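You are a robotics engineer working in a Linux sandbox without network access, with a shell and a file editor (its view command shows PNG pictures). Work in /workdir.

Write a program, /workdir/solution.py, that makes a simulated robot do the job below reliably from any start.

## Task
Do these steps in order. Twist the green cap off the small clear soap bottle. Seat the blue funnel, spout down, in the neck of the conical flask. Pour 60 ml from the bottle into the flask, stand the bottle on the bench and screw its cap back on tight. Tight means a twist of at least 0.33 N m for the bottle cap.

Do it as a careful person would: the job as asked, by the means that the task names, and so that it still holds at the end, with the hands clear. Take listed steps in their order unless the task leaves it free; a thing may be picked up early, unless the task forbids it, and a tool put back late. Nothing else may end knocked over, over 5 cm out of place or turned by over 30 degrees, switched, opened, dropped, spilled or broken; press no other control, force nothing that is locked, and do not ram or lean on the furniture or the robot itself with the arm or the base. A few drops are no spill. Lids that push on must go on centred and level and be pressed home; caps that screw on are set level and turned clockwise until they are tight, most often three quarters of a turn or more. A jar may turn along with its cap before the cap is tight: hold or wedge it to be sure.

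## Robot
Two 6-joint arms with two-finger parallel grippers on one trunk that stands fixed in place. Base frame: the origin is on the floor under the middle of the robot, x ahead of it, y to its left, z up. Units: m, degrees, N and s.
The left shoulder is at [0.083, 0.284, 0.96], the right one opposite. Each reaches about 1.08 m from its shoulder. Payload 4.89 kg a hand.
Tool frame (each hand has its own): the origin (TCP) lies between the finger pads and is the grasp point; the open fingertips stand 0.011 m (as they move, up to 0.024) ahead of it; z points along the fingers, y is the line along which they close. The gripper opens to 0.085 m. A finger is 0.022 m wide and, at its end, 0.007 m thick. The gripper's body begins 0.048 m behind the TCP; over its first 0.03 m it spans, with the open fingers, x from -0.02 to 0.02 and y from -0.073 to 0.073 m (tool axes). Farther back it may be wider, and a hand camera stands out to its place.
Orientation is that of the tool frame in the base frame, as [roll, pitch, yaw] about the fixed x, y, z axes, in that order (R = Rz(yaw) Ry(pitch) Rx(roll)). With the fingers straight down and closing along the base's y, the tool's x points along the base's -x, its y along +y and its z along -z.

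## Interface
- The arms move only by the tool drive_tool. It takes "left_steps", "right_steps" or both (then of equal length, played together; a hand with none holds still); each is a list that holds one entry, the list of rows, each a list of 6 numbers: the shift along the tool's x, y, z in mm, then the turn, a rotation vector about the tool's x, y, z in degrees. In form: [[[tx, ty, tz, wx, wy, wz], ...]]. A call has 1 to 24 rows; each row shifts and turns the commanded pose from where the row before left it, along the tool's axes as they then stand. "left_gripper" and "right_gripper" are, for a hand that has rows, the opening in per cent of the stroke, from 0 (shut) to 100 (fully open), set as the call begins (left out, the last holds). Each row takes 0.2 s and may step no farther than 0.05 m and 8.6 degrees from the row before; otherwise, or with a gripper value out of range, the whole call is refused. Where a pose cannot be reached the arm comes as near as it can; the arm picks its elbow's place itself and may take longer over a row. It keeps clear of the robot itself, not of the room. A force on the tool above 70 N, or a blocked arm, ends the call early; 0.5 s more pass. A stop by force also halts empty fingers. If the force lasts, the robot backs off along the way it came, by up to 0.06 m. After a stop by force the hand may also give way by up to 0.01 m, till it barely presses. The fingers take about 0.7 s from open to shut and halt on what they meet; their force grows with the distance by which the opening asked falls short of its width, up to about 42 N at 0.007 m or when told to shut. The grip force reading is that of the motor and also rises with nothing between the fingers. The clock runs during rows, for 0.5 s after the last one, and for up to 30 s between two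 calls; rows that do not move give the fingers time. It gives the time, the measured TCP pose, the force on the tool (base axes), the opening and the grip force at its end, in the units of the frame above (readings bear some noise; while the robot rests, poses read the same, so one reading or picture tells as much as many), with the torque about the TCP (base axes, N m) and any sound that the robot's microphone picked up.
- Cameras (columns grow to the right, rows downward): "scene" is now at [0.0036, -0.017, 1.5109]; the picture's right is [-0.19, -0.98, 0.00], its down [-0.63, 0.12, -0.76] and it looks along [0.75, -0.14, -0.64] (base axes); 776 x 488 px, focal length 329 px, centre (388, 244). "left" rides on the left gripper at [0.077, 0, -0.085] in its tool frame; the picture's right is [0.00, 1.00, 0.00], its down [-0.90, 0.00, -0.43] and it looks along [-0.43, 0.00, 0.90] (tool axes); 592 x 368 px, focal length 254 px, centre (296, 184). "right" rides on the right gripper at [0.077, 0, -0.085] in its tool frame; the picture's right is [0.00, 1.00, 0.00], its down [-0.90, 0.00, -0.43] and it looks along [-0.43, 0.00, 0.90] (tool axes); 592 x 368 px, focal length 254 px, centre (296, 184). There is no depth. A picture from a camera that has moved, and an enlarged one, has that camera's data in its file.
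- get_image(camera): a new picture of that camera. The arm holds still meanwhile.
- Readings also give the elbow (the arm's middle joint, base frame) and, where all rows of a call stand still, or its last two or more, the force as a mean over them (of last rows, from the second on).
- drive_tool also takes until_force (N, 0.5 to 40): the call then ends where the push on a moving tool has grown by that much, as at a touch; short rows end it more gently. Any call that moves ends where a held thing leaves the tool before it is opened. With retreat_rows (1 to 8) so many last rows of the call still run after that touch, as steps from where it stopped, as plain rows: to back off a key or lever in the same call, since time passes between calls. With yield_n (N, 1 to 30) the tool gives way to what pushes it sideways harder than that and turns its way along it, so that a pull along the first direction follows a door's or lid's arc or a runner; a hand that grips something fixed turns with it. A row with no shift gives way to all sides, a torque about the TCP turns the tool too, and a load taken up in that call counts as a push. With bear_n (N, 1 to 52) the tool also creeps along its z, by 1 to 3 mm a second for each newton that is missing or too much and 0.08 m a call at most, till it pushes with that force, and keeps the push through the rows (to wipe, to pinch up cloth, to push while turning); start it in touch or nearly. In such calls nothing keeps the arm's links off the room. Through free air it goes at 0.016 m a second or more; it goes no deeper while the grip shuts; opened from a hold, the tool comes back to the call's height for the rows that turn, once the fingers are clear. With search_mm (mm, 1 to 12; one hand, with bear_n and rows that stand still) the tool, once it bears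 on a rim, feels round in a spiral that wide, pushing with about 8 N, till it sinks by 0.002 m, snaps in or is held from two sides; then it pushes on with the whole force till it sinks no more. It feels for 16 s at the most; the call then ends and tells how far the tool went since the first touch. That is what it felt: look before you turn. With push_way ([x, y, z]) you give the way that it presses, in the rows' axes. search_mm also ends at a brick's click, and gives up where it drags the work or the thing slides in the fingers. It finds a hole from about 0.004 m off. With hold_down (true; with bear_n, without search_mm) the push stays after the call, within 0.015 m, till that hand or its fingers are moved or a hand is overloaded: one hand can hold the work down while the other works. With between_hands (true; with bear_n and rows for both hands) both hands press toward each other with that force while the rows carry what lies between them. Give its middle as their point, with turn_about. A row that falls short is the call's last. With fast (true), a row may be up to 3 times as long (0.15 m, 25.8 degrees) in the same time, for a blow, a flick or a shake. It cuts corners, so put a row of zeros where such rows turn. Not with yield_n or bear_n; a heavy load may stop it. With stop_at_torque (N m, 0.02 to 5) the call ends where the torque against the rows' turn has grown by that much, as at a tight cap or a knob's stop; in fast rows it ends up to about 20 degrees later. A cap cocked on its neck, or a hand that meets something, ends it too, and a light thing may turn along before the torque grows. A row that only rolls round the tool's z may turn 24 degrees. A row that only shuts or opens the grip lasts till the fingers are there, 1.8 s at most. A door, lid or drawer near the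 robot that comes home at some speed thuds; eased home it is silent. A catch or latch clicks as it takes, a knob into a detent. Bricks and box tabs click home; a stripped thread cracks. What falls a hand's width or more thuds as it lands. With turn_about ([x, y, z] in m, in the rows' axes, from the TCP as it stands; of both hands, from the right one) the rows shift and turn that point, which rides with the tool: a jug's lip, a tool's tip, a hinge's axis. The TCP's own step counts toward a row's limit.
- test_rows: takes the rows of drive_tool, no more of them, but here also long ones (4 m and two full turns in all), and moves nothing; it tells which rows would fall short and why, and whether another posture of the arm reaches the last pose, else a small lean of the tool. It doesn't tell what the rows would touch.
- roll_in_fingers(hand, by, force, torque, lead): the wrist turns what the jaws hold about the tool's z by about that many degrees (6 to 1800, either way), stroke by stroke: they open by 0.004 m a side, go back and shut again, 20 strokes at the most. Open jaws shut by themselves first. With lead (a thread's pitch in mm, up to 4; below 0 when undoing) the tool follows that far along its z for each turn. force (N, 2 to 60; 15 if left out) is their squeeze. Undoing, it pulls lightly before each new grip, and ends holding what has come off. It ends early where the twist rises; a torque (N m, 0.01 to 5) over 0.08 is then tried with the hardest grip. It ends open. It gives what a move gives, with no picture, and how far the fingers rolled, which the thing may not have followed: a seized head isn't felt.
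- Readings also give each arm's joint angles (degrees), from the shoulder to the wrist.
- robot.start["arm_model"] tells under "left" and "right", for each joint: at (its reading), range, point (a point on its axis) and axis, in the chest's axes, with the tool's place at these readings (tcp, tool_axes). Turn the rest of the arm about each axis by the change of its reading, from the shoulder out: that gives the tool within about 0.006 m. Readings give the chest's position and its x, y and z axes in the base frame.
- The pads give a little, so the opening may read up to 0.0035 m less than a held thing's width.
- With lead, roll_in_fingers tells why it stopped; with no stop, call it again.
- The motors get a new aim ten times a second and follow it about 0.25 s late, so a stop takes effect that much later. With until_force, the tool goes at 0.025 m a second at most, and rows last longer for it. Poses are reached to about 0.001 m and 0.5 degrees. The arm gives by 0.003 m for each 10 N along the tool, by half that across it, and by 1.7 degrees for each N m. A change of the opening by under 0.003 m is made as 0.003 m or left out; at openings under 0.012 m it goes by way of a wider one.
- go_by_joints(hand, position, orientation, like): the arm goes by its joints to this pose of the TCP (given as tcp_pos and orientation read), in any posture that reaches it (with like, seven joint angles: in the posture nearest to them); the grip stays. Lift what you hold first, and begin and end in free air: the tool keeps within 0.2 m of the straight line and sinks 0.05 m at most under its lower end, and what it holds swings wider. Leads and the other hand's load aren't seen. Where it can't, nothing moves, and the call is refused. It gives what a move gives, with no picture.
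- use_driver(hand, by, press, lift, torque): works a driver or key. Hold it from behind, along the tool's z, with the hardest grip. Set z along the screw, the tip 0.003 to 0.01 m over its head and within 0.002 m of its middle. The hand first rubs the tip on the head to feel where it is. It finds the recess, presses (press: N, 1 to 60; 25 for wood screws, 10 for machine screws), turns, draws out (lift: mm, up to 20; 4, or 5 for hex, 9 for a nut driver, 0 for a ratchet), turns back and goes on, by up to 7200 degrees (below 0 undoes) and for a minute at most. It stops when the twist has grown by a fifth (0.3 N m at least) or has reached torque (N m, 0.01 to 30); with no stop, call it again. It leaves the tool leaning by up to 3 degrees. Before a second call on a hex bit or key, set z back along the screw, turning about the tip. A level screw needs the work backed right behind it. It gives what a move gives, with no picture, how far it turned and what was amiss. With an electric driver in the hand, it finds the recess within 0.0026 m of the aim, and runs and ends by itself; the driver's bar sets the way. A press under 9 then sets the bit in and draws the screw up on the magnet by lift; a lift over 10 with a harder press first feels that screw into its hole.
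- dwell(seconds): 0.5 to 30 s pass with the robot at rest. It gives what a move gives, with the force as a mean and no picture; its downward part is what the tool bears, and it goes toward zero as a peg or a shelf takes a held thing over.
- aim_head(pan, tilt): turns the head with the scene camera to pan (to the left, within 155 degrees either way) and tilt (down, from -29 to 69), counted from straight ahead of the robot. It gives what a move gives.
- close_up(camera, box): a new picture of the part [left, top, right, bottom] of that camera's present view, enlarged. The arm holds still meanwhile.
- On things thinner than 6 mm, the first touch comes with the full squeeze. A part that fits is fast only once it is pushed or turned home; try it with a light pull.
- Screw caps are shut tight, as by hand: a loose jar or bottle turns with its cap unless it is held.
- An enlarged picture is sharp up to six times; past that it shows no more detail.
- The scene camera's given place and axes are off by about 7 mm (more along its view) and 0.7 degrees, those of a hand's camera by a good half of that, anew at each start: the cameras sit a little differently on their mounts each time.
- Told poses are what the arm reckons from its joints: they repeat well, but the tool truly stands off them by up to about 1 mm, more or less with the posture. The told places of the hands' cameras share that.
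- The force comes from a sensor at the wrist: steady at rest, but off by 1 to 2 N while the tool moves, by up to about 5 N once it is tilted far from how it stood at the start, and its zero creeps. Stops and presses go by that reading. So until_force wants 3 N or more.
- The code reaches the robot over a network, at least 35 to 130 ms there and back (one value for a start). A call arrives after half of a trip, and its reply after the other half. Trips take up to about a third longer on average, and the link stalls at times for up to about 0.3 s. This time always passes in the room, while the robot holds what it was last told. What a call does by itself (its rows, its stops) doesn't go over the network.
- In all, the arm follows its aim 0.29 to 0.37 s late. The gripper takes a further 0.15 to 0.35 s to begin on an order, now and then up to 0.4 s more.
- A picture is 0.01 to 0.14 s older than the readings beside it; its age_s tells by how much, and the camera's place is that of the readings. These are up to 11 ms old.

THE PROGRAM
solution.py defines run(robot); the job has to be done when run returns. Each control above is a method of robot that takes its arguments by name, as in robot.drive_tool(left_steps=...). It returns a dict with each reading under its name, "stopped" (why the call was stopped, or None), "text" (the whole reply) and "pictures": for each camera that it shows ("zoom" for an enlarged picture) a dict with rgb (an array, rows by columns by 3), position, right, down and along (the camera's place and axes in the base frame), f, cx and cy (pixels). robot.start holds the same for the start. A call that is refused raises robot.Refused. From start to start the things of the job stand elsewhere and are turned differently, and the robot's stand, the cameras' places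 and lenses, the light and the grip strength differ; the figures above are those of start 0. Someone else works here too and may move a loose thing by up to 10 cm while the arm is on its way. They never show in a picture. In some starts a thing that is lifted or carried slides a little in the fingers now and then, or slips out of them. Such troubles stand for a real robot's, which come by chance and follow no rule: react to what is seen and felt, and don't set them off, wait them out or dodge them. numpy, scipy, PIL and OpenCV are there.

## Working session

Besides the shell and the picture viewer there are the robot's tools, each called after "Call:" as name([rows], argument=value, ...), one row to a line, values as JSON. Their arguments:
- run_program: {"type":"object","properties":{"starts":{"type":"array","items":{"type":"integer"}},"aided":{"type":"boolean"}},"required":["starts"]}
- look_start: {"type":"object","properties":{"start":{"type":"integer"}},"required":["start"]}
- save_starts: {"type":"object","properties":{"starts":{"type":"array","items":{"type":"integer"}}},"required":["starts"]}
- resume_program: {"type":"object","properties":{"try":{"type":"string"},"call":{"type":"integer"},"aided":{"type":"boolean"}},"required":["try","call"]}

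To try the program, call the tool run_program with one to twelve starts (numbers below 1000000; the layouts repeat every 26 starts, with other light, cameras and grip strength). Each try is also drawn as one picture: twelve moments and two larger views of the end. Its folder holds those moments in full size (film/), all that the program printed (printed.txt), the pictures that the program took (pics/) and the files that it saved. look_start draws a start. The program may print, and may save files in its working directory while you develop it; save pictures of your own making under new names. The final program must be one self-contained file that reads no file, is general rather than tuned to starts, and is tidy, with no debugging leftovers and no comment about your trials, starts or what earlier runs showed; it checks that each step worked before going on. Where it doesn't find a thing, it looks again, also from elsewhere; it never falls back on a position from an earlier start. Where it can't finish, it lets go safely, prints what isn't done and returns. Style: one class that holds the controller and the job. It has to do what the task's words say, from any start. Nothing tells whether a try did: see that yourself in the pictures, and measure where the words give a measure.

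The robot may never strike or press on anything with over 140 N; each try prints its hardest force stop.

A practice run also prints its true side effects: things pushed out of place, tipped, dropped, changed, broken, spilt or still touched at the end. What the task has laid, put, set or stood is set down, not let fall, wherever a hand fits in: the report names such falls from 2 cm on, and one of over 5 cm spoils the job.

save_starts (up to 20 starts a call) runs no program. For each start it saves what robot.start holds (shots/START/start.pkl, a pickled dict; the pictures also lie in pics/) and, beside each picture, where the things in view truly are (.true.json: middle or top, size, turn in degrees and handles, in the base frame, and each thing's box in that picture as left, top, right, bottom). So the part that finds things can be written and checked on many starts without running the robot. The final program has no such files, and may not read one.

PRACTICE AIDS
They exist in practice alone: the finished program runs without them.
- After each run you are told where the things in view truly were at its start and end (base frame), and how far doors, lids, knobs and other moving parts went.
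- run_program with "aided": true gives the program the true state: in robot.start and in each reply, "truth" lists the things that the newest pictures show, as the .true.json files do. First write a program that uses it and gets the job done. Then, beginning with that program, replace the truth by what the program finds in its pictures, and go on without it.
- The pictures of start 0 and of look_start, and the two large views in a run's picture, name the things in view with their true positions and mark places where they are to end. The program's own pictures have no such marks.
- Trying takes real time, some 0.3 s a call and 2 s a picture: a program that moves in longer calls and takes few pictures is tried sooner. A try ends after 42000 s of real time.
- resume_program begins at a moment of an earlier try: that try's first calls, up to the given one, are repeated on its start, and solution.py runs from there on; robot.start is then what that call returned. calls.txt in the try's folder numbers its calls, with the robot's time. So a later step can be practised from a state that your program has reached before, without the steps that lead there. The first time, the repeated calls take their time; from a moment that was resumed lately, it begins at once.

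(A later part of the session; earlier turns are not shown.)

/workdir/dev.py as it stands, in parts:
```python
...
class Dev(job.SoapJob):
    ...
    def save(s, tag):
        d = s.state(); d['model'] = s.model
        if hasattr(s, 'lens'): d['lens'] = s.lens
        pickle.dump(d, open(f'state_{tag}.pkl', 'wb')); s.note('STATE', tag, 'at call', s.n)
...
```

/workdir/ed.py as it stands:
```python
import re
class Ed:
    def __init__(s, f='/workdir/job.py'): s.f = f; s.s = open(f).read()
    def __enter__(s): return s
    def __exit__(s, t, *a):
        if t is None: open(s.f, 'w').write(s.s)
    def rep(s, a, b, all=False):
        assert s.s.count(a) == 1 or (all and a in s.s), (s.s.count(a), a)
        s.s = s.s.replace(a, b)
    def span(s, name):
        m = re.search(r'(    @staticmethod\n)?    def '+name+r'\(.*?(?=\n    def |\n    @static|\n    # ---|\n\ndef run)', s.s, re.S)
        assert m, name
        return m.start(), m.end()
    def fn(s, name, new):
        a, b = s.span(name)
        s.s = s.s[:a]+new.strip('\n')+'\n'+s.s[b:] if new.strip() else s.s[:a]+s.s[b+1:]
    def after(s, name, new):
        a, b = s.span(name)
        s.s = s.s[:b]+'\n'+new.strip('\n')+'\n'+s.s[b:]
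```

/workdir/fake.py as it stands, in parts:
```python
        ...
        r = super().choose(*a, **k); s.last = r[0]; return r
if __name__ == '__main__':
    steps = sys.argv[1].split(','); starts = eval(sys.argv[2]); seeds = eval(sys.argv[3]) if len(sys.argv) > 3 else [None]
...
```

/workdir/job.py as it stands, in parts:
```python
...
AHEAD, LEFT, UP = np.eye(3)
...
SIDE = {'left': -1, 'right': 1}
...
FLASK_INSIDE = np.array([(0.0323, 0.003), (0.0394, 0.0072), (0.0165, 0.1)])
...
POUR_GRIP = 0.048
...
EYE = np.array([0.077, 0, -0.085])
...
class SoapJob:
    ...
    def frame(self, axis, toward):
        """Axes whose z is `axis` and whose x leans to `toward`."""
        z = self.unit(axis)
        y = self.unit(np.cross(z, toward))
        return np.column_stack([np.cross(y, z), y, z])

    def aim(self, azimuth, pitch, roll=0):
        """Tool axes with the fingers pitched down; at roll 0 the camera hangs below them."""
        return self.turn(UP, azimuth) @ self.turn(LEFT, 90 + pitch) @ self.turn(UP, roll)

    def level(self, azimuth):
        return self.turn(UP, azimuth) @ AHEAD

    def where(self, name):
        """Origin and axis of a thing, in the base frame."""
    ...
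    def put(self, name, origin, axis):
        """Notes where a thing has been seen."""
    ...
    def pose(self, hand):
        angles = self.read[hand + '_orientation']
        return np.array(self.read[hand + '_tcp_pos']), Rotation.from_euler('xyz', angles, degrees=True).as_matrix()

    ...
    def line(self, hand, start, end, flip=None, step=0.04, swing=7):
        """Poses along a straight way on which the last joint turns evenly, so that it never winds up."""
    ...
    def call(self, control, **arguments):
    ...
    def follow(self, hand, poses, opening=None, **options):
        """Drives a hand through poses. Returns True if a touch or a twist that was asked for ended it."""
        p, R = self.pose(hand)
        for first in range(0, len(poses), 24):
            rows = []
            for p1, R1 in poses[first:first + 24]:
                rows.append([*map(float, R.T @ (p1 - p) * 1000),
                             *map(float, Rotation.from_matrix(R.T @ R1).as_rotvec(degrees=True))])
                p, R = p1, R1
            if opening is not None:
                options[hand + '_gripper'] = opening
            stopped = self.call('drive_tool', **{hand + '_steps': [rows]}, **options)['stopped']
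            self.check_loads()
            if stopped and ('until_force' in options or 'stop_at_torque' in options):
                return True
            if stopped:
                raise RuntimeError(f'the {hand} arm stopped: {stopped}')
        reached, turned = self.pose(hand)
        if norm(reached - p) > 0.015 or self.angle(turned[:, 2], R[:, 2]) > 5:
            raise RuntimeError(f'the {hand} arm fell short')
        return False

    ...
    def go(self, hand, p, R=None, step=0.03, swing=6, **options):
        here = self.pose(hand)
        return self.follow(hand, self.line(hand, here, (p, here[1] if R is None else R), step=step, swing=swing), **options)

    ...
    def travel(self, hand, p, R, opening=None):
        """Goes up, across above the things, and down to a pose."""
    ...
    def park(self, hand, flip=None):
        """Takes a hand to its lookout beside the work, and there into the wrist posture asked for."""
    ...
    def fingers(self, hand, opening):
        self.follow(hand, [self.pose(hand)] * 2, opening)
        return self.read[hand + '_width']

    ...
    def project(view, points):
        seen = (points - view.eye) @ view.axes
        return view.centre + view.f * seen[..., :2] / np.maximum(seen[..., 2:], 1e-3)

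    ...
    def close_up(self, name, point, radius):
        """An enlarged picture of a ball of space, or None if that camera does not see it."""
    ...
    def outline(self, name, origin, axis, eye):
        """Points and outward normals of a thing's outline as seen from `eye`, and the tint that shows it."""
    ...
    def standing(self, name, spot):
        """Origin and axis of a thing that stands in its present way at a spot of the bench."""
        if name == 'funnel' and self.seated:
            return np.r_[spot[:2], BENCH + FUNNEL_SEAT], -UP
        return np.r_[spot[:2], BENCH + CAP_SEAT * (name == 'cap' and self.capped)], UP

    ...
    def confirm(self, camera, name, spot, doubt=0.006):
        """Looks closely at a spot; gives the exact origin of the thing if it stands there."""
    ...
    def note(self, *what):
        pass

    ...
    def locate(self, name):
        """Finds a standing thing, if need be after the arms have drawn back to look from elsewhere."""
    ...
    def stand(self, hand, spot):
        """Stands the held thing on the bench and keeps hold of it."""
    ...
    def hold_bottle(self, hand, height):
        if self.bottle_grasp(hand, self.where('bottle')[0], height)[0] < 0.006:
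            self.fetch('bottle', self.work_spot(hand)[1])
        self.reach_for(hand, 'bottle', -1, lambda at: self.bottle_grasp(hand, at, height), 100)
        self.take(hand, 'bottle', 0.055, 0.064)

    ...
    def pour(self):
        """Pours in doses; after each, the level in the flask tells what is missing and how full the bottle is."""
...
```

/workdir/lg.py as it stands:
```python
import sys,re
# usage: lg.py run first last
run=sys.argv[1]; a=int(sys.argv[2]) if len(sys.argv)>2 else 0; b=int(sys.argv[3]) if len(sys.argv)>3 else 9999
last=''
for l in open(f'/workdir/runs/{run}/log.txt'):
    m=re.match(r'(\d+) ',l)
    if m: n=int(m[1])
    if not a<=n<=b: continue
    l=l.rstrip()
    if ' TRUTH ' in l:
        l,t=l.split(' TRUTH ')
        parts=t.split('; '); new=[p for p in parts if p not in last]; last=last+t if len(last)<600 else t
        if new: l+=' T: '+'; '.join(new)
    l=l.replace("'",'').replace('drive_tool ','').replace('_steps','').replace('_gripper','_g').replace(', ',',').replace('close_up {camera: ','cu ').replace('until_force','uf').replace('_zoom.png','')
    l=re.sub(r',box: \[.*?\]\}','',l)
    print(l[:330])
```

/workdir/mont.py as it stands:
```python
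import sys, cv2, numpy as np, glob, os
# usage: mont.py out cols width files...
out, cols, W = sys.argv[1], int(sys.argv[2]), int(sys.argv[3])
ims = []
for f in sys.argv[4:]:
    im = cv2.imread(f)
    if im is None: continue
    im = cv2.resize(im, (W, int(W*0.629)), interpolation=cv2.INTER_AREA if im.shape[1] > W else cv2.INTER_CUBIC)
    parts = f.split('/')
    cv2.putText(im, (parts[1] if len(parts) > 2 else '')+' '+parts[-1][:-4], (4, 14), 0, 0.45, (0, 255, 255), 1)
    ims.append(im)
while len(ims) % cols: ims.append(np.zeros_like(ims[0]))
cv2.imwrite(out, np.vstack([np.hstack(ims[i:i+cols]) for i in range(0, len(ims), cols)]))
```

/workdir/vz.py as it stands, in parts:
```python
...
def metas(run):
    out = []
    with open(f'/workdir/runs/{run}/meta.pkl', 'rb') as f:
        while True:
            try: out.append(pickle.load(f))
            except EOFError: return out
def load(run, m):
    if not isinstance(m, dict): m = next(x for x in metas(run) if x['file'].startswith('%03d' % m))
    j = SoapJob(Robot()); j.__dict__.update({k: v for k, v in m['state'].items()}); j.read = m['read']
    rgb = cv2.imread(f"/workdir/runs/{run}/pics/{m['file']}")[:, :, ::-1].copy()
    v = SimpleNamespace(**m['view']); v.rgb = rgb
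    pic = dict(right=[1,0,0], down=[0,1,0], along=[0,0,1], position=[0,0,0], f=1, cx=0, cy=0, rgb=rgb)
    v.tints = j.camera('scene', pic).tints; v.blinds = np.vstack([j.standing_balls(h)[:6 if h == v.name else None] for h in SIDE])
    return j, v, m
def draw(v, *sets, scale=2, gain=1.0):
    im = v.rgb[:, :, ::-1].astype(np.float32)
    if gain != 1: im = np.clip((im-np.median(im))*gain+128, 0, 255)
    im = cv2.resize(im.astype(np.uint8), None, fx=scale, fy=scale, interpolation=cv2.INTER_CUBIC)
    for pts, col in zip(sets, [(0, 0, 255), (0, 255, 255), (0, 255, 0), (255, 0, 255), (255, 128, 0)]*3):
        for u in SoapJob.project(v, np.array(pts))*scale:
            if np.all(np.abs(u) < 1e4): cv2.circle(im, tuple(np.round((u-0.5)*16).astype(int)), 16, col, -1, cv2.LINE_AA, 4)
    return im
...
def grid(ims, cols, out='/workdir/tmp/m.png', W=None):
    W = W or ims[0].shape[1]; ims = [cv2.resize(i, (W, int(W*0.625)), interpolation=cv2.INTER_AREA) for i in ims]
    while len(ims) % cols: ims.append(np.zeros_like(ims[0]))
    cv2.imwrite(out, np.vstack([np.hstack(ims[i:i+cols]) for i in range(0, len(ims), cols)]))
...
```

```bash
cd /workdir && python lg.py 014_start13 95 200 | sed -E 's/ q=\[.*?\]//; s/ T=\[[^]]*\]//' | cut -c1-300 | head -120
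```

```text
96 {left: 6} t=168.4 p=[0.55,0.3606,1.1999] F=[0.1,1.1,-0.8] w=0.026/0.1
97 {left: 2,left_g: 100} t=170.6 p=[0.5501,0.3606,1.1998] F=[0.2,0.9,-1.0] w=0.0847/0.1
98 {right: 6} t=172.5 p=[0.5497,-0.3595,1.2] F=[-2.9,-1.0,0.1] w=0.0508/0.0
99 {right: 2,right_g: 100} t=174.2 p=[0.5498,-0.3595,1.2] F=[-2.6,-1.3,0.3] w=0.0847/0.0
100 cu scene -> 122 T: bottle [0.698,0.032,0.869] y173.0 t0; funnel [0.989,0.001,0.937] y-95.0 t177; flask [0.99,0.011,0.867] y-180.0 t0
100    # tab [-0.1045 -0.9945  0.    ] 1.9936597
101 cu left -> 123
101    # confirm left bottle [0.6983 0.0309 0.8   ] 0.64
102 cu left -> 124
102    # confirm left flask [0.9894 0.0087 0.8   ] 0.7
103 go_by_joints {hand: left} t=178.7 p=[0.5502,0.3605,1.1999] F=[0.2,1.3,-0.3] w=0.0847/0.0
104 {left: 12,left_g: 100} t=181.8 p=[0.6344,0.0702,1.0008] F=[0.6,1.5,-1.1] w=0.0847/0.1
105 cu left -> 128 T: cap [0.865,-0.239,0.809] y-39.0 t0
105    # confirm left bottle [0.6986 0.0324 0.8   ] 0.75
106 {left: 5} t=183.7 p=[0.6336,0.0715,0.8559] F=[1.0,1.2,-0.6] w=0.0847/0.1
107 cu left -> 130
107    # confirm left bottle [0.7013 0.0296 0.8   ] 0.54
108 {left: 15,uf: 4} t=187.6 p=[0.6967,0.0336,0.8482] F=[0.5,1.2,-0.8] w=0.0847/0.1
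109 cu left -> 132
109    # confirm left bottle [0.6974 0.0326 0.8   ] 0.77
110 {left: 2} t=188.8 p=[0.6924,0.0358,0.8483] F=[1.1,1.0,-1.2] w=0.0847/0.1
111 {left: 2,left_g: 0} t=191.2 p=[0.6924,0.0358,0.8483] F=[1.2,1.2,-0.9] w=0.0607/43.0
112 cu left -> 136
112    # confirm left flask [0.9891 0.0108 0.8   ] 0.8
113 {left: 24} t=197.0 p=[1.0326,0.1493,0.9936] F=[1.0,1.3,-2.3] w=0.0607/43.4
114 {right: 17} t=201.2 p=[0.8712,-0.0436,0.8922] F=[-2.4,-1.5,0.4] w=0.0847/0.0
115 cu right -> 140 T: bottle [1.039,0.146,1.014] y-180.0 t0
115    # confirm right flask [0.9874 0.0104 0.8   ] 0.92
116 {left: 12} t=204.4 p=[1.016,0.1146,1.0371] F=[0.8,1.5,-2.7] w=0.0607/43.5
117 {left: 19} t=209.0 p=[1.0165,0.1166,1.0362] F=[0.7,1.4,-2.4] w=0.0607/43.3
118 dwell {seconds: 2}
119 cu right -> 144 T: bottle [1.015,0.097,1.046] y168.0 t64
119    # floor 0.0028 3.05
119    # level 0.003499999999999999 0.58
119    # DOSE 80.6 8 content 200 meant 32 now 0
120 {left: 2} t=213.0 p=[1.0133,0.1091,1.0389] F=[0.9,1.7,-2.3] w=0.0607/43.0
121 {left: 19} t=217.5 p=[1.0145,0.1112,1.0378] F=[0.8,1.0,-2.0] w=0.0607/42.8
122 dwell {seconds: 2}
123 cu right -> 149 T: bottle [1.013,0.091,1.045] y165.0 t69
123    # floor 0.0024000000000000002 5.71
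123    # level 0.013399999999999981 2.2
123    # DOSE 85.6 8 content 155.5 meant 32 now 43.768388884834025
124 {left: 1} t=221.2 p=[1.0137,0.1082,1.039] F=[0.9,1.8,-2.2] w=0.0607/42.7
125 {left: 19} t=225.8 p=[1.0135,0.1104,1.0386] F=[0.7,0.6,-2.0] w=0.0607/43.1
126 dwell {seconds: 2}
127 cu right -> 154 T: bottle [1.012,0.09,1.046] y165.0 t69
127    # floor 0.0024000000000000002 5.68
127    # level 0.015999999999999976 2.36
127    # DOSE 86.1 8 content 125.0 meant 13.0 now 55.36870941484637
128 {left: 1} t=229.5 p=[1.0126,0.1076,1.0391] F=[1.1,1.4,-2.1] w=0.0607/42.9
129 {left: 14} t=233.0 p=[1.014,0.1093,1.038] F=[0.7,1.1,-1.9] w=0.0607/42.9
130 dwell {seconds: 2}
131 cu right -> 158 T: bottle [1.013,0.089,1.045] y165.0 t70
131    # floor 0.0024000000000000002 5.69
131    # level 0.016799999999999975 2.46
131    # DOSE 86.9 3 content 111.1 meant 4.6 now 58.85893831895678
132 {left: 1} t=236.8 p=[1.013,0.1084,1.0387] F=[1.2,1.4,-2.1] w=0.0607/42.7
133 {left: 14} t=240.3 p=[1.0142,0.1105,1.0393] F=[1.1,0.8,-2.0] w=0.0607/43.1
134 dwell {seconds: 2}
135 cu right -> 163 T: bottle [1.013,0.09,1.046] y165.0 t70
135    # floor 0.0024000000000000002 5.77
135    # level 0.017099999999999976 2.45
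135    # DOSE 86.2 3 content 104.1 meant 1.1 now 60.158255268282325
136 {left: 14} t=246.8 p=[1.0312,0.1489,0.9922] F=[0.7,1.1,-1.9] w=0.0607/43.6
137 {right: 17} t=251.0 p=[0.5505,-0.3608,1.2005] F=[-2.6,-0.8,-0.3] w=0.0847/0.0
137    # STATE pour at call 137
138 {left: 20} t=255.8 p=[0.7801,0.0434,0.8733] F=[0.8,0.9,-2.2] w=0.0607/42.6
139 cu left -> 168 T: bottle [0.786,0.04,0.894] y176.0 t0
140 cu right -> 169
140    # examine bottle [-0.0001  0.0004  0.0005] 1.44 [0.91 0.49]
141 {left: 8,uf: 4} t=258.4 p=[0.7797,0.0424,0.8516] F=[0.6,1.4,-2.0] w=0.0607/42.5
142 {left: 19,uf: 4} t=260.4 p=[0.7799,0.0423,0.8487] F=[0.9,1.0,0.3] w=0.0607/42.7
143 {left: 2,left_g: 100} t=261.9 p=[0.7799,0.0423,0.8487] F=[0.8,1.0,-0.4] w=0.0847/0.1
144 {left: 16} t=265.9 p=[0.5495,0.3611,1.1987] F=[0.8,1.4,-0.6] w=0.0847/0.1
145 cu left -> 174 T: bottle [0.786,0.039,0.869] y175.0 t0
145    # confirm left bottle [0.7866 0.0405 0.8   ] 0.7
146 {left: 12,left_g: 100} t=269.3 p=[0.7206,0.0753,1.0017] F=[0.5,1.6,-0.4] w=0.0847/0.1
147 cu left -> 177
147    # confirm left bottle [0.7865 0.0391 0.8   ] 0.77
148 {left: 5} t=271.2 p=[0.7199,0.0752,0.8699] F=[1.1,0.7,-0.3] w=0.0847/0.0
149 cu left -> 179
149    # confirm left bottle [0.7928 0.0352 0.8   ] 0.59
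150 {left: 16,uf: 4} t=275.3 p=[0.7869,0.0383,0.8646] F=[0.4,1.4,-1.1] w=0.0847/0.1
151 cu left -> 181
151    # confirm left bottle [0.7951 0.0322 0.8   ] 0.53
152 {left: 2} t=276.6 p=[0.7903,0.0351,0.8616] F=[0.6,1.0,-0.5] w=0.0847/0.1
153 {left: 2} t=277.8 p=[0.7892,0.0352,0.8628] F=[0.6,1.2,-0.5] w=0.0847/0.0
154 {left: 2,left_g: 0} t=280.1 p=[0.7892,0.0346,0.863] F=[0.9,1.3,-0.3] w=0.0607/43.3
155 {left: 12} t=283.3 p=[0.7793,0.0432,0.888] F=[0.5,1.1,-1.6] w=0.0607/43.8
156 cu left -> 186 T: bottle [0.776,0.045,0.894] y175.0 t0
157 cu right -> 187
157    # examine bottle [-0.0058  0.0031  0.0005] 0.96 [0.81 0.28]
158 {left: 8,uf: 4} t=285.9 p=[0.7858,0.0404,0.8664] F=[0.4,1.2,-2.2] w=0.0607/43.4
159 {left: 20,uf: 4} t=287.9 p=[0.7864,0.0403,0.8634] F=[0.8,0.6,-0.6] w=0.0607/43.4
160 {right: 13,right_g: 70} t=291.7 p=[0.8644,-0.2393,0.9818] F=[0.0,0.0,0.2] w=0.0601/0.1
161 cu right -> 192 T: bottle [0.782,0.042,0.869] y174.0 t1
161    # confirm right cap [ 0.8644 -0.2391  0.8   ] 1.0
162 {right: 4} t=293.4 p=[0.8652,-0.2395,0.8854] F=[-0.1,-0.1,0.0] w=0.0601/0.1
163 cu right -> 194
163    # confirm right cap [ 0.8652 -0.2393  0.8   ] 1.0
164 {right: 13,uf: 4} t=296.9 p=[0.8653,-0.2392,0.8256] F=[-0.5,-0.3,0.2] w=0.0601/0.0
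165 cu right -> 196
165    # confirm right cap [ 0.865  -0.2393  0.8   ] 1.0
166 {right: 2} t=298.2 p=[0.8651,-0.2393,0.8247] F=[-0.3,0.0,0.7] w=0.0601/0.1
167 {right: 2} t=299.3 p=[0.8642,-0.2396,0.8246] F=[-0.3,0.7,0.4] w=0.0601/0.0
168 {right: 2,right_g: 0} t=301.0 p=[0.8642,-0.2396,0.8247] F=[0.1,-0.1,0.6] w=0.0367/43.6
169 {right: 17} t=305.2 p=[0.7858,0.039,0.9873] F=[0.2,-0.1,-0.1] w=0.0367/43.7
170 cu right -> 202 T: cap [0.787,0.04,0.976] y-19.0 t0
170    # examine cap [-0.0003 -0.0001  0.004 ] 0.6 [1.]
171 {right: 4,uf: 4} t=306.9 p=[0.7856,0.0397,0.9644] F=[-0.8,0.3,0.6] w=0.0367/43.7
172 get_image {camera: left} -> 204_left.png T: cap [0.786,0.04,0.954] y-19.0 t1
173 {right: 6,uf: 4} t=308.8 p=[0.785,0.04,0.9587] F=[0.8,0.4,0.5] w=0.0367/44.1
173    # cap early 0.014193133578743855
174 get_image {camera: left} -> 206_left.png T: cap [0.786,0.04,0.947] y-19.0 t1
175 {right: 4,bear_n: 8,search_mm: 6} t=316.5 p=[0.7812,0.0413,0.9461] F=[0.9,0.4,0.3] w=0.0367/43.7,stopped in row 4 (right hand): it sank and bears again,or is held from two sides; the commanded pose is now the me
175    # Traceback (most recent call last):
  File "solution.py",line 9,in run
    d.recap(); d.save(recap)
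    ~~~~~~~^^
  File "/workdir/job.py",line 1284,in recap
```

View /workdir/runs/014_start13/film.png

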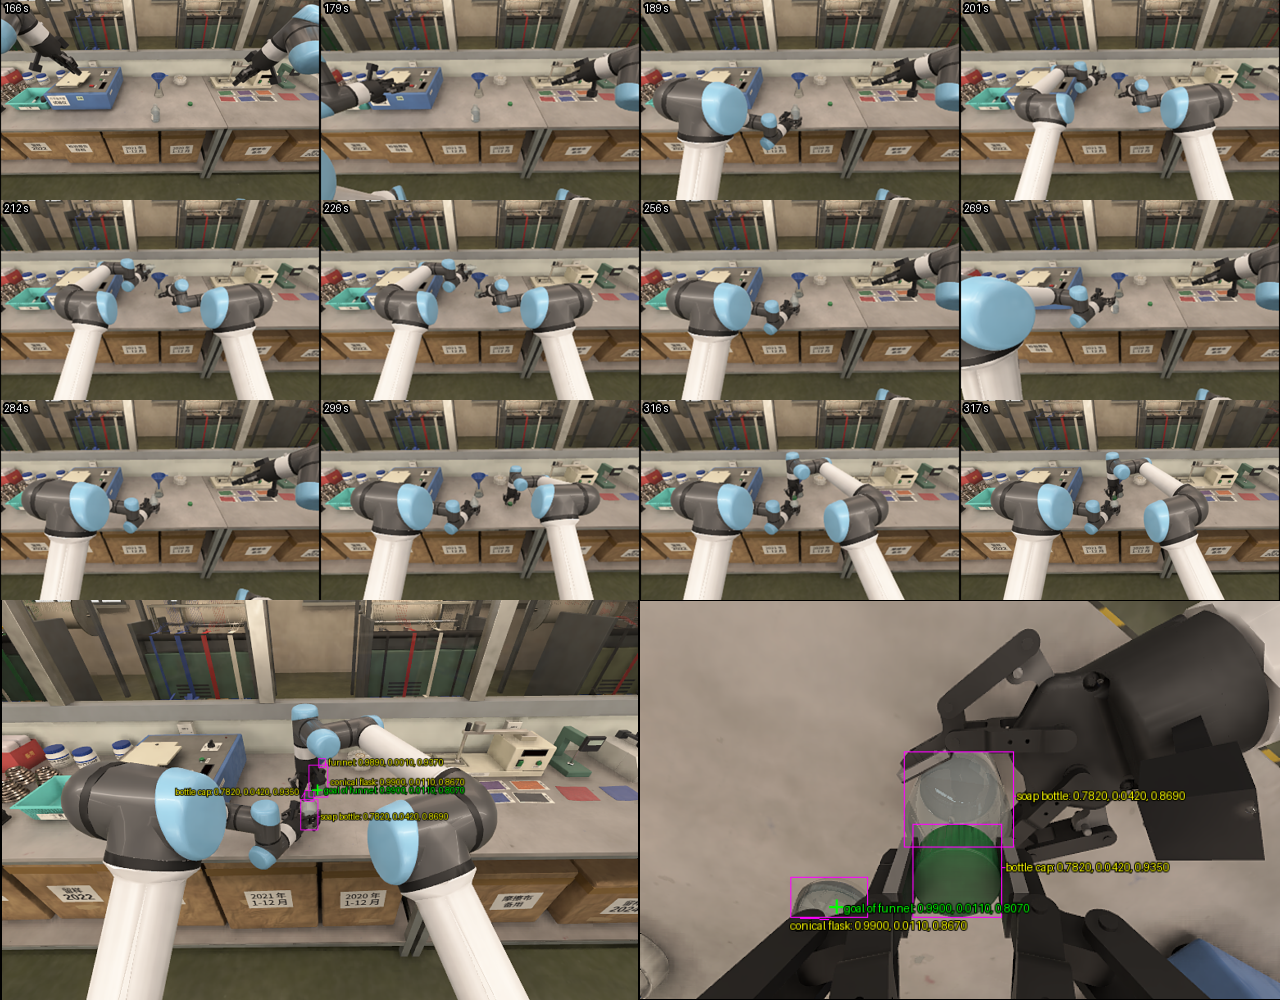

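```bash
cd /workdir && cat > t2.py <<'E'
from vz import *
ims=[]
for run,n,o in (('014_start13',179,(0.7863,0.0392)),('014_start13',181,(0.7863,0.0392)),('014_start13',177,(0.7863,0.0392))):
    j,v,m=load(run,n); o=np.array([*o,0.8])
    ims.append(draw(v,j.outline('bottle',o,UP,v.eye)[0][::3],gain=2))
    v.rgb=np.repeat(np.clip((v.tints[3]-np.median(v.tints[3]))*30+90,0,255).astype(np.uint8)[...,None],3,2)
    ims.append(draw(v,j.outline('bottle',o,UP,v.eye)[0][::3]))
grid(ims,2,W=900)
E
python t2.py
```

```text
(no output)
```

View /workdir/tmp/m.png

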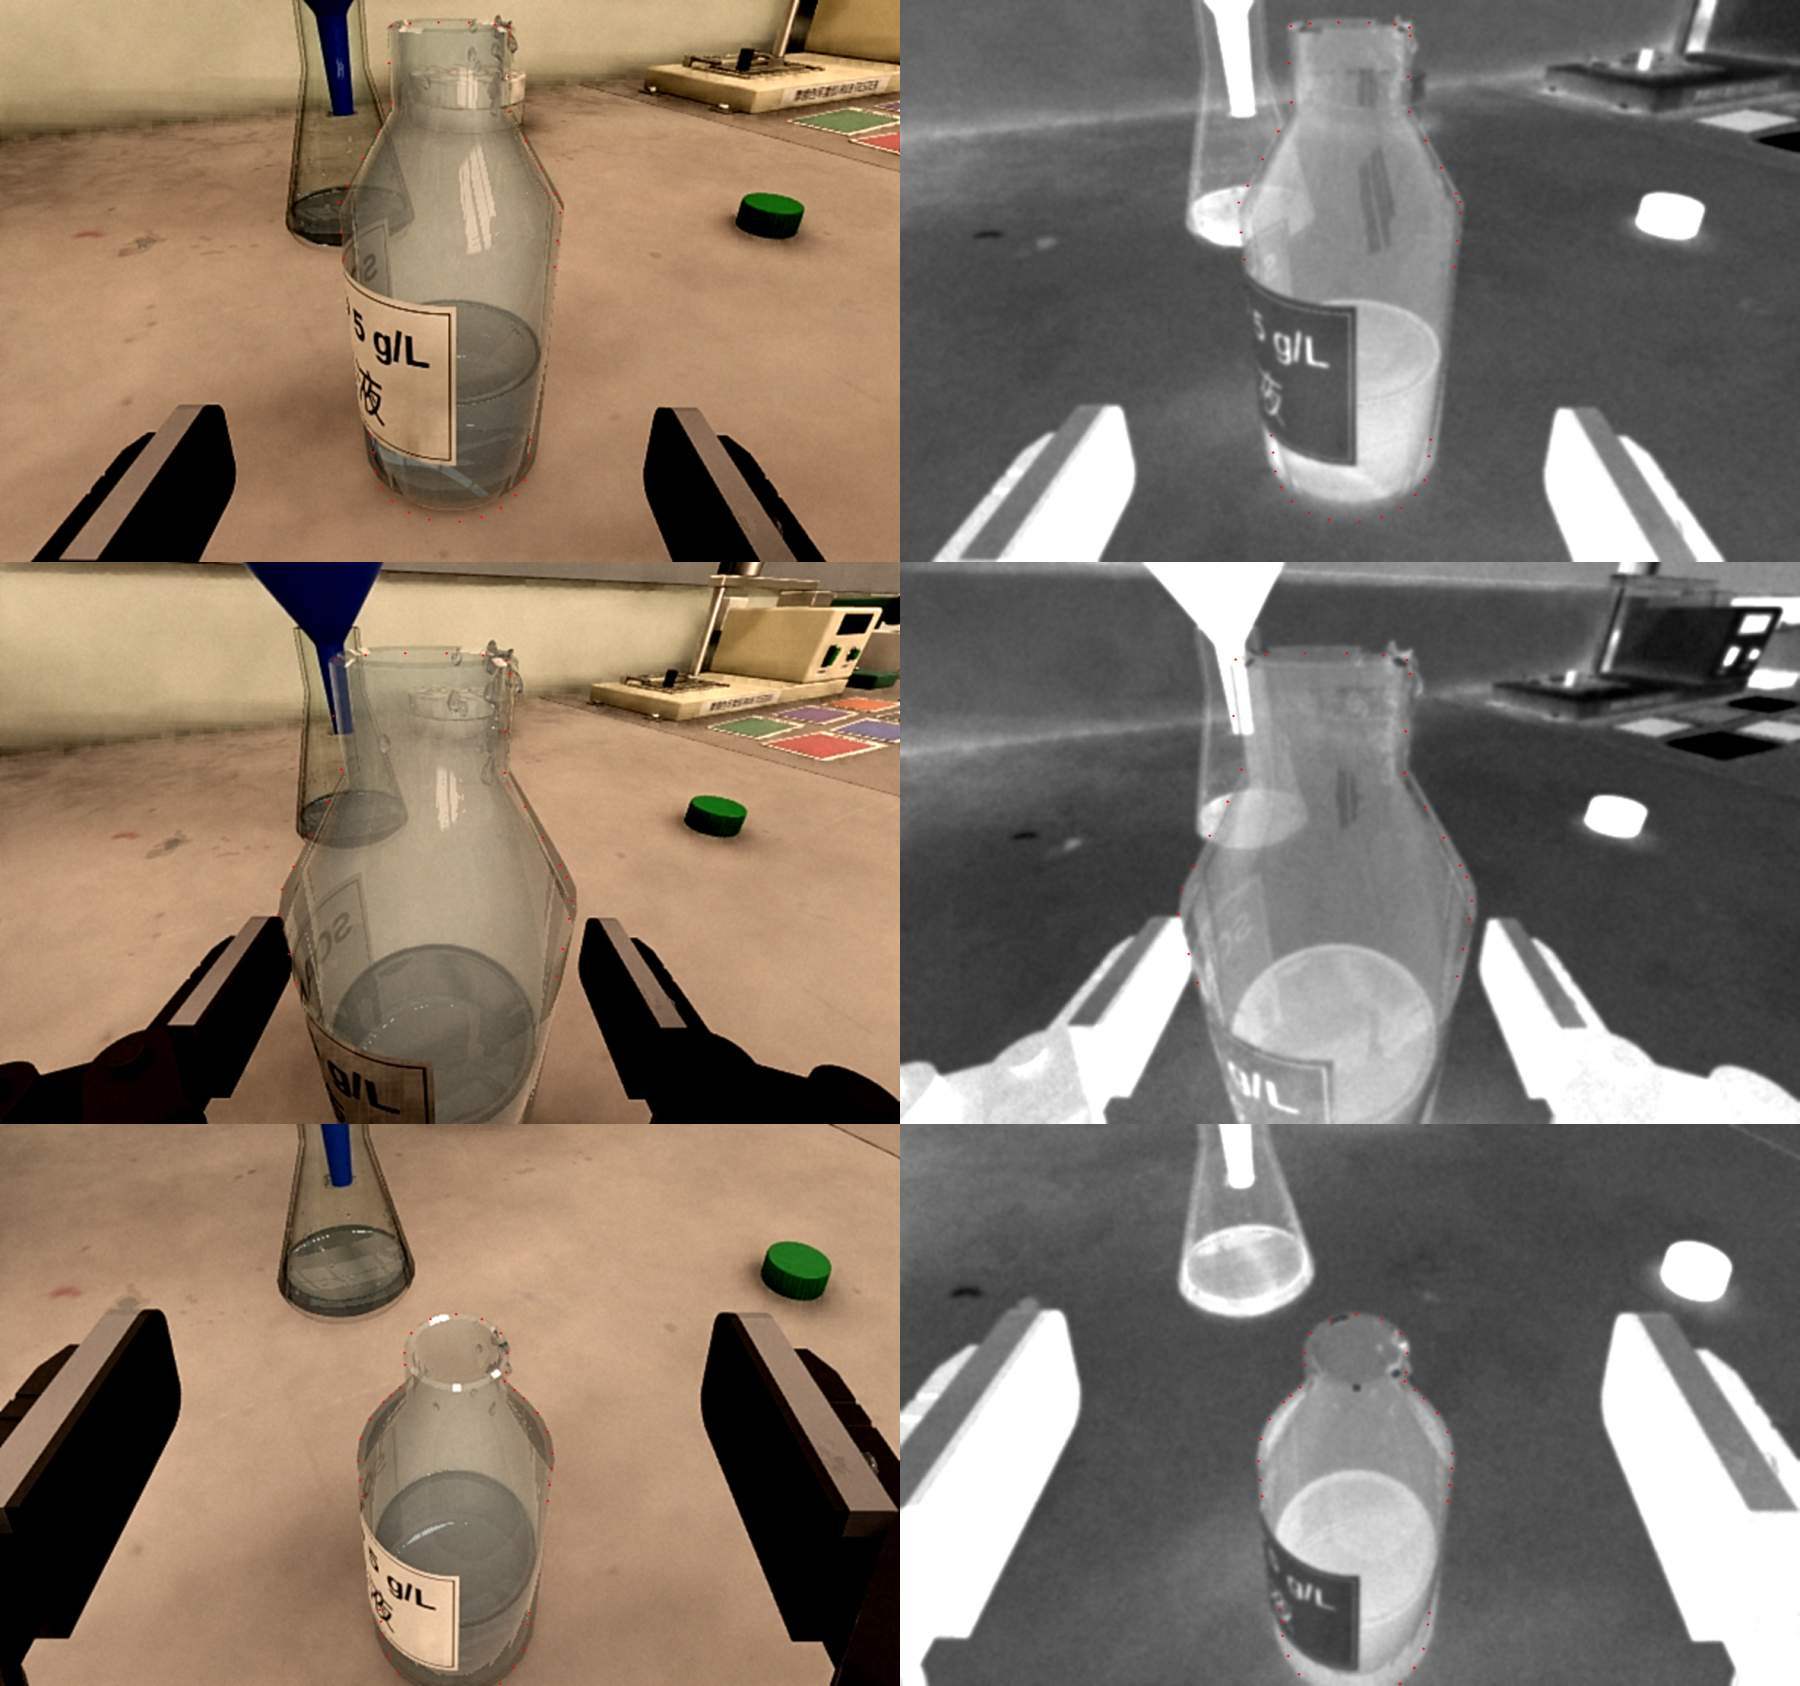

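```bash
cd /workdir && python - <<'E'
from ed import Ed
with Ed() as e:
    e.rep("(0.002 * radial + 0.0045 * (height == 0) * axis)", "(0.002 * radial - 0.0045 * (height == 0) * axis)")
E
cat > ev.py <<'E'
"""Replays confirm on logged pictures: ev.py name run..."""
from vz import *
name=sys.argv[1]
key={'bottle':'soap bottle','flask':'conical flask','cap':'bottle cap','funnel':'funnel'}[name]
for run in sys.argv[2:]:
  log=open(f'runs/{run}/log.txt').read().split('\n')
  ms=metas(run)
  for i,m in enumerate(ms):
    if 'confirm' not in m['caller'] or not any(l.startswith(f"{m['n']}    # confirm") and f' {name} ' in l for l in log): continue
    j,v,m=load(run,m)
    t=np.array(m['truth'][key]['centre'][:2])
    j.close_up=lambda *a: v; j.hidden=lambda *a: False; got=[]; j.note=lambda *w: got.append(w)
    o=j.where(name)[0]
    j.confirm(v.name,name,np.r_[t,0]+np.array([0.002,-0.002,0]),0.009)
    print(run,m['file'],v.name,f'd={norm(v.eye-o):.2f}',((got[0][3][:2]-t)*1000).round(1),got[0][4])
E
python ev.py bottle 012_start13 013_start13 014_start13
```

```text
012_start13 123_zoom.png left d=0.60 [ 0.  -0.6] 0.83
012_start13 126_zoom.png left d=0.32 [0.4 0.5] 0.72
012_start13 128_zoom.png left d=0.20 [0.5 0.2] 0.68
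012_start13 131_zoom.png left d=0.16 [ 1.4 -0.6] 0.81
013_start13 127_zoom.png left d=0.60 [ 0.  -0.5] 0.89
013_start13 130_zoom.png left d=0.31 [0.7 0.2] 0.71
013_start13 131_zoom.png right d=0.65 [-1.2  1. ] 0.81
013_start13 134_zoom.png left d=0.19 [0.6 0.2] 0.58
013_start13 136_zoom.png left d=0.15 [ 7.2 -5.5] 0.66
014_start13 123_zoom.png left d=0.60 [ 0.1 -0.6] 0.88
014_start13 128_zoom.png left d=0.32 [0.6 0.3] 0.7
014_start13 130_zoom.png left d=0.20 [0.4 0.5] 0.66
014_start13 132_zoom.png left d=0.15 [-0.6  0.6] 0.76
014_start13 174_zoom.png left d=0.66 [0.6 1.7] 0.78
014_start13 177_zoom.png left d=0.32 [0.6 0. ] 0.71
014_start13 179_zoom.png left d=0.21 [ 0.4 -0.8] 0.51
014_start13 181_zoom.png left d=0.16 [ 9.6 -7. ] 0.46
```

```bash
cd /workdir && grep -h -o ">> .*" runs/*/log.txt | sed -E 's/[0-9.-]+/N/g' | sort | uniq -c | sort -rn | cut -c1-420 | head -20; cd runs/014_start13; python ../../mont.py /workdir/tmp/m.png 3 592 pics/140* pics/144* pics/149* pics/154* pics/163* pics/204* pics/206* pics/202*
```

```text
      6 >> ["stopped in row N (left hand): the force on the tool changed by as much as was asked; the commanded pose now lies on the row's line, as far along as the tool got"]
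      3 >> ['fingers rolled: N', 'strokes: N', 'stopped: it has come off its thread and is still held']
      3 >> ["stopped in row N (right hand): the force on the tool changed by as much as was asked; the commanded pose now lies on the row's line, as far along as the tool got"]
      1 >> ['the right tool went since the first touch: [N, N, N]', 'stopped in row N (right hand): it sank and bears again, or is held from two sides; the commanded pose is now the measured one']
      1 >> ['heard: thud', 'stopped in row N (right hand): the held thing left the tool; the commanded pose is now the measured one']
```

View /workdir/tmp/m.png

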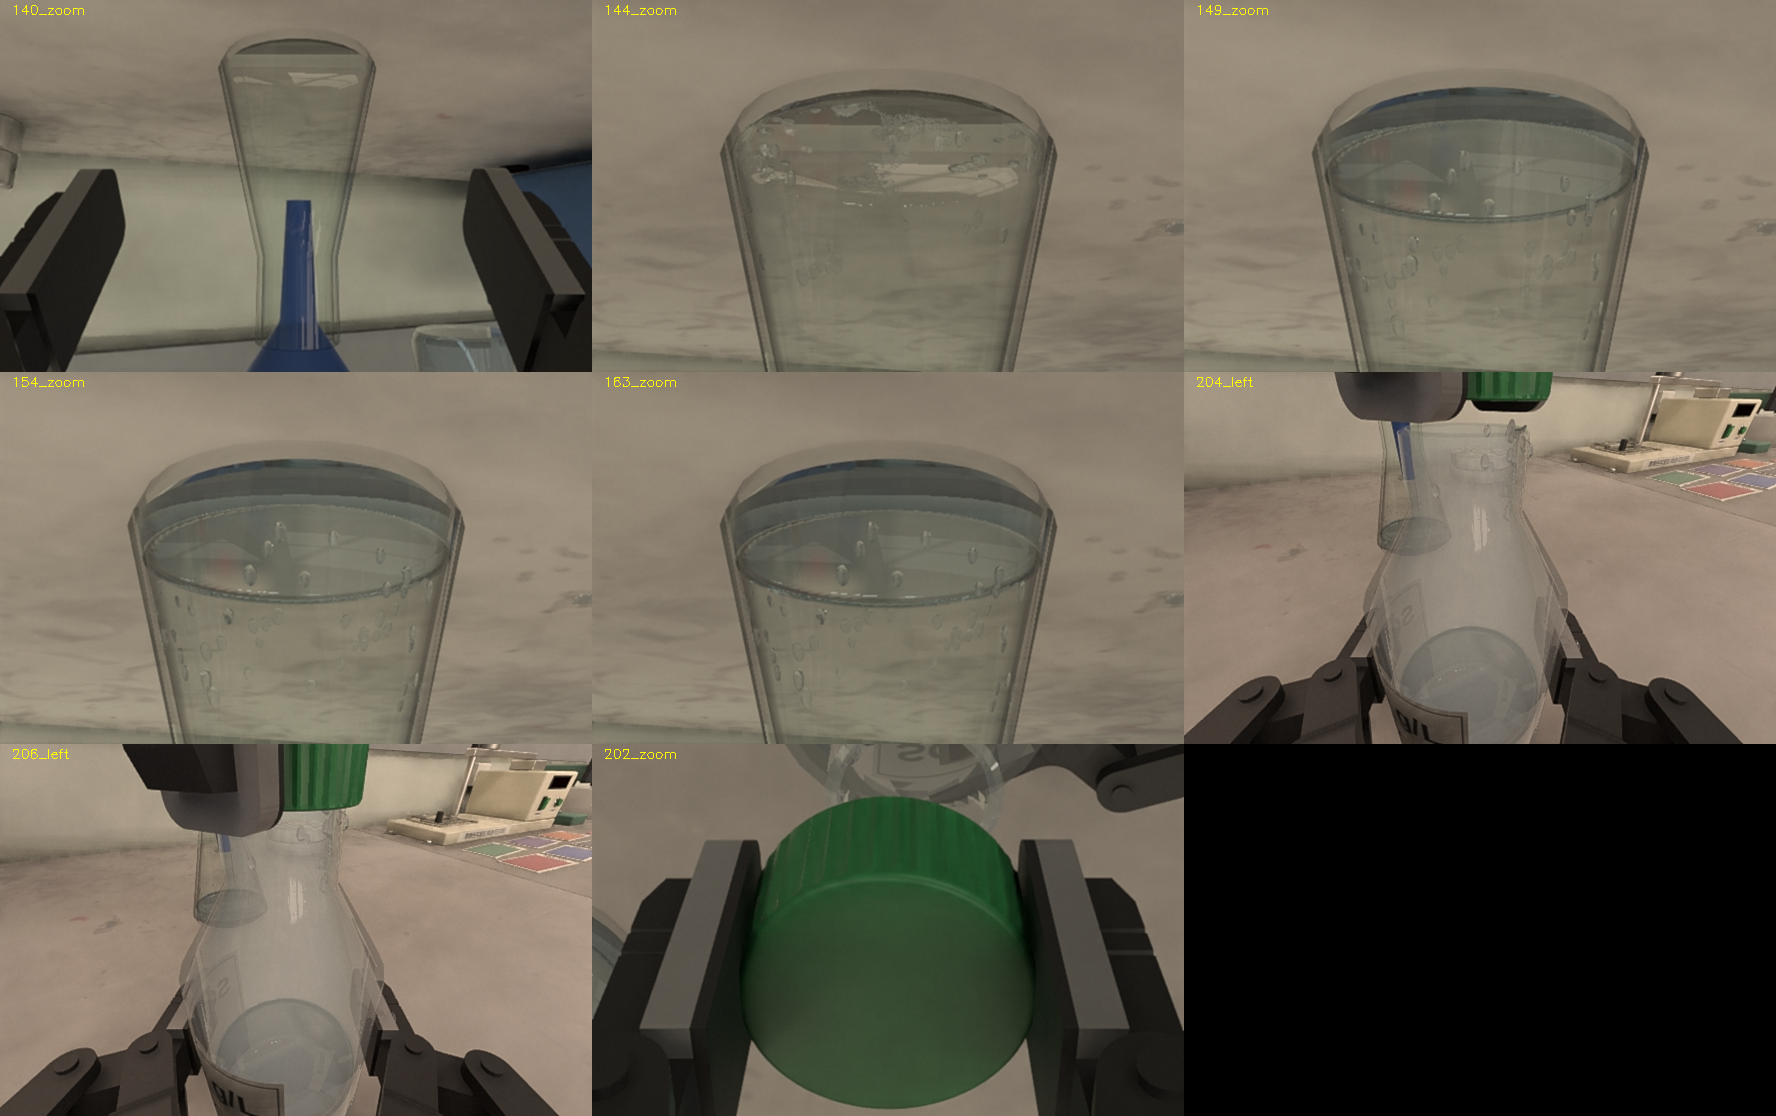

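```bash
cd /workdir && cat > t2.py <<'E'
from vz import *
ims=[]
def unwrap(j,v,o,rin,h0,h1):
    x,y,z=j.frame(UP,v.eye-o).T; col=[]
    for side in (1,-1):
        A=np.radians(np.linspace(-70,70,280)); H=np.arange(h1,h0,-0.00005)
        P=o+rin(H)[:,None,None]*(side*np.cos(A)[None,:,None]*x+np.sin(A)[None,:,None]*y)+H[:,None,None]*z
        uv=(j.project(v,P)-0.5).astype(np.float32)
        im=cv2.remap(v.rgb[:,:,::-1].copy(),uv[...,0],uv[...,1],cv2.INTER_CUBIC).astype(np.float32)
        im=np.clip((im-np.median(im))*4+128,0,255).astype(np.uint8)[:400]
        for k in range(int(h0*1000),int(h1*1000)):
            r=int((h1*1000-k)*20); cv2.line(im,(0,r),(6,r),(0,0,255)); cv2.line(im,(136,r),(144,r),(0,0,255))
            if k%2==0: cv2.putText(im,str(k),(8,r+3),0,0.4,(0,0,255))
        col.append(im)
    return np.vstack(col)
if __name__=='__main__':
  for n,o,h in ((130,(0.6984,0.0324),0.058),(132,(0.6984,0.0324),0.058),(179,(0.7865,0.0391),0.034),(181,(0.7865,0.0391),0.034)):
    j,v,m=load('014_start13',n)
    ims.append(unwrap(j,v,np.array([*o,0.8]),lambda H:0.0283+0*H,h,h+0.02))
  j,v,m=load('014_start13',163)
  ims.append(unwrap(j,v,j.where('flask')[0],lambda H:np.interp(H,*FLASK_INSIDE.T[::-1]),0.0,0.02))
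  cv2.imwrite('tmp/m.png',np.hstack(ims))
E
python t2.py
```

```text
(no output)
```

View /workdir/tmp/m.png

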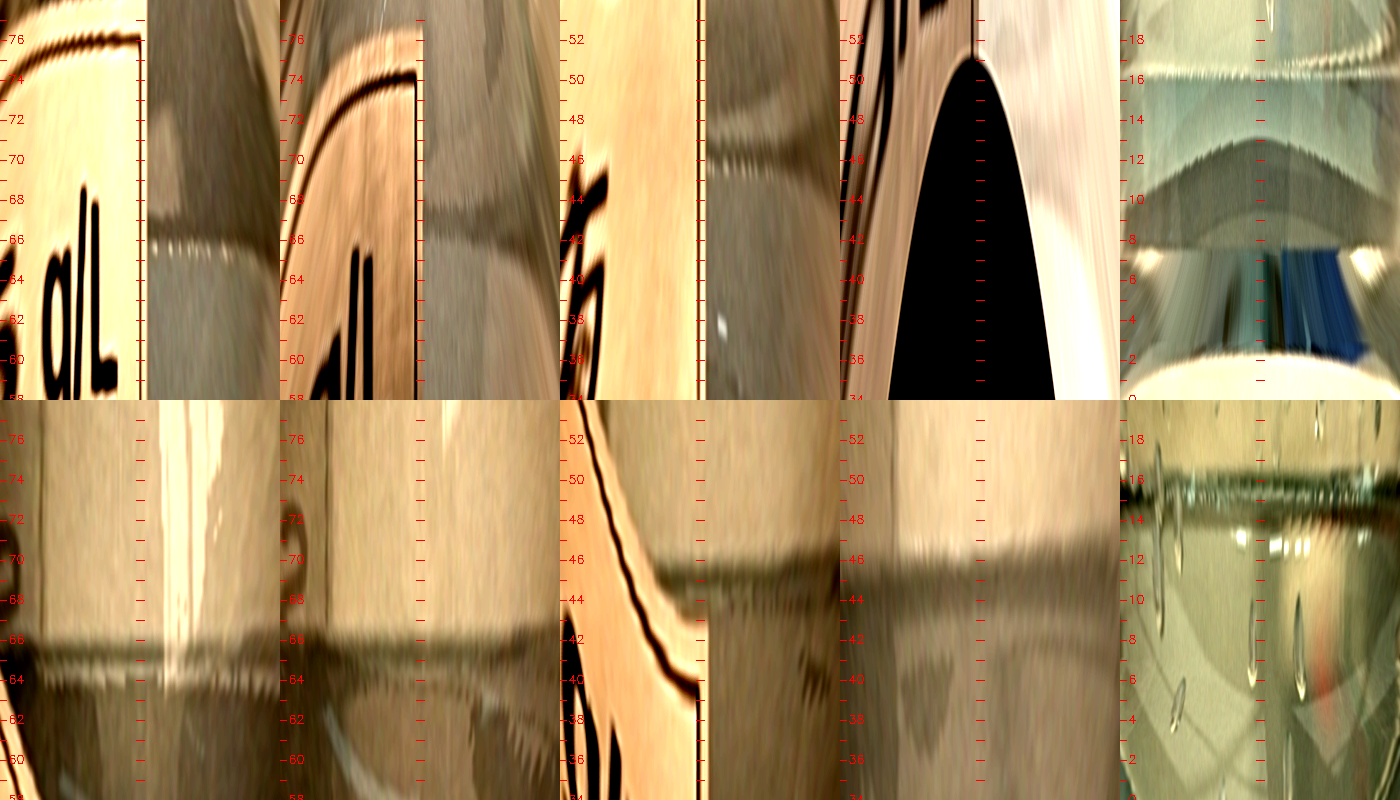

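```bash
cd /workdir && python - <<'E'
from ed import Ed
with Ed() as e:
    e.rep("""            if stopped and ('until_force' in options or 'stop_at_torque' in options):
""", """            if stopped and ('until_force' in options or 'search_mm' in options):
""")
    e.rep("Returns True if a touch or a twist that was asked for ended it.", "Returns True if a touch that was asked for ended it.")
    e.rep("        self.things = {}\n", "        self.things = {}\n        self.doubt = {}\n")
    e.rep("""        self.held[hand] = None
        self.fingers(hand, opening)
""", """        self.held[hand] = None
        self.doubt.clear()
        self.fingers(hand, opening)
""")
    e.rep("""            if origin is not None:
                self.put(name, *self.standing(name, origin))
                return True
        for camera in cameras:
""", """            if origin is not None:
                return self.sighted(camera, name, origin)
        for camera in cameras:
""")
    e.rep("""                    self.put(name, *self.standing(name, origin))
                    return True
        return False
""", """                    return self.sighted(camera, name, origin)
        return False

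    def sighted(self, camera, name, origin):
        \"\"\"Takes a sighting over, unless it only bears out a sharper one. From very near, the bottle's depth is vague.\"\"\"
        distance = norm(self.camera(camera).eye - origin)
        doubt = 0.006 if camera == 'scene' or (name == 'bottle' and distance < 0.185) else 0.003 * distance
        if doubt <= self.doubt.get(name, 1) or norm(origin - self.where(name)[0]) > 0.002 + 2 * doubt:
            self.doubt[name] = doubt
            self.put(name, *self.standing(name, origin))
        return True
""")
E
cat > solution.py <<'E'
import sys; sys.path.insert(0, '/workdir')
from dev import *
def run(robot):
    d = Dev(robot, '/workdir/runs/011_start13/state_seat_funnel.pkl')
    S = np.array([0.72, 0.06, 0.8])
    def fz():
        return np.mean([d.call('dwell', seconds=1.5)['left_force'][2] for _ in range(2)])
    def weigh(n):
        ws = []
        for _ in range(n):
            p, R = d.pose('left')
            d.go('left', p+0.006*UP); a = fz()
            d.go('left', p, step=0.002); d.fingers('left', 85); d.go('left', p+0.006*UP); b = fz()
            d.go('left', p); d.fingers('left', 0); ws.append(b-a)
        print('W', np.round(ws, 2), round(np.mean(ws), 3), round(np.std(ws)/np.sqrt(n), 3))
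    def sides(tag):
        for name, az, r, h in (('bottle', 45, 0.05, 0.04), ('flask', 20, 0.045, 0.018)):
            o = d.where(name)[0] if name == 'flask' else S
            R = d.aim(az, 30)
            d.travel('right', o-0.2*d.level(az)+0.045*UP-R@EYE, R)
            d.note('SIDE', tag, name); d.close_up('right', o+h*UP, r)
        d.park('right')
    try:
        for h in SIDE: d.park(h)
        d.locate('bottle'); d.locate('flask'); d.hold_bottle('left', POUR_GRIP)
        for target, n in ((0, 10), (25, 0), (60, 10), (100, 0), (140, 10)):
            job.WANTED = target
            if target: d.pour()
            d.stand('left', S)
            d.fingers('left', 85); sides(target); d.fingers('left', 0)
            if n: weigh(n)
    except Exception as e:
        print('FAILED', repr(e)); d.note(traceback.format_exc()); d.save('failed')
E
python - <<'E'
from ed import Ed
with Ed() as e:
    e.rep("share = 32 if self.poured == 0 else", "share = min(32, missing) if self.poured == 0 else")
    e.rep("levels = np.arange(heights[0], 0.04, 0.0001)", "levels = np.arange(heights[0], 0.045, 0.0001)")
E
sed -i 's/            self.check_loads()/            self.check_loads()/' job.py
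```

```text
(no output)
```

Call:
resume_program(try="011_start13", call=95, aided=true)

```text
start 13: the program ran to its end; ended at 381 s after 128 calls; force stops 0; side effects: none; picture: runs/015_start13/film.png
truly, at the start (base frame, m): soap bottle middle [0.698, 0.033, 0.869], turned 173.0 degrees; funnel middle [0.723, -0.173, 0.862], turned 97.0 degrees; conical flask middle [0.99, 0.011, 0.867], turned -180.0 degrees; bottle cap middle [0.698, 0.033, 0.932], turned 173.0 degrees
truly, at the end (base frame, m): soap bottle middle [0.723, 0.062, 0.869], turned -174.0 degrees; funnel middle [0.989, 0.001, 0.937], turned -95.0 degrees; conical flask middle [0.99, 0.011, 0.867], turned -180.0 degrees; bottle cap middle [0.865, -0.239, 0.809], turned -39.0 degrees
truly, parts that move: heat press tester power switch turns from -7 (shut) to 7 (open) degrees: -7 at the start, -7 to -7 on the way, -7 at the end
W [2.4  2.15 2.1  2.05 1.9  1.5  2.8  1.6  2.4  1.85] 2.075 0.118
FAILED RuntimeError('the bottle slipped out of the left hand')
```

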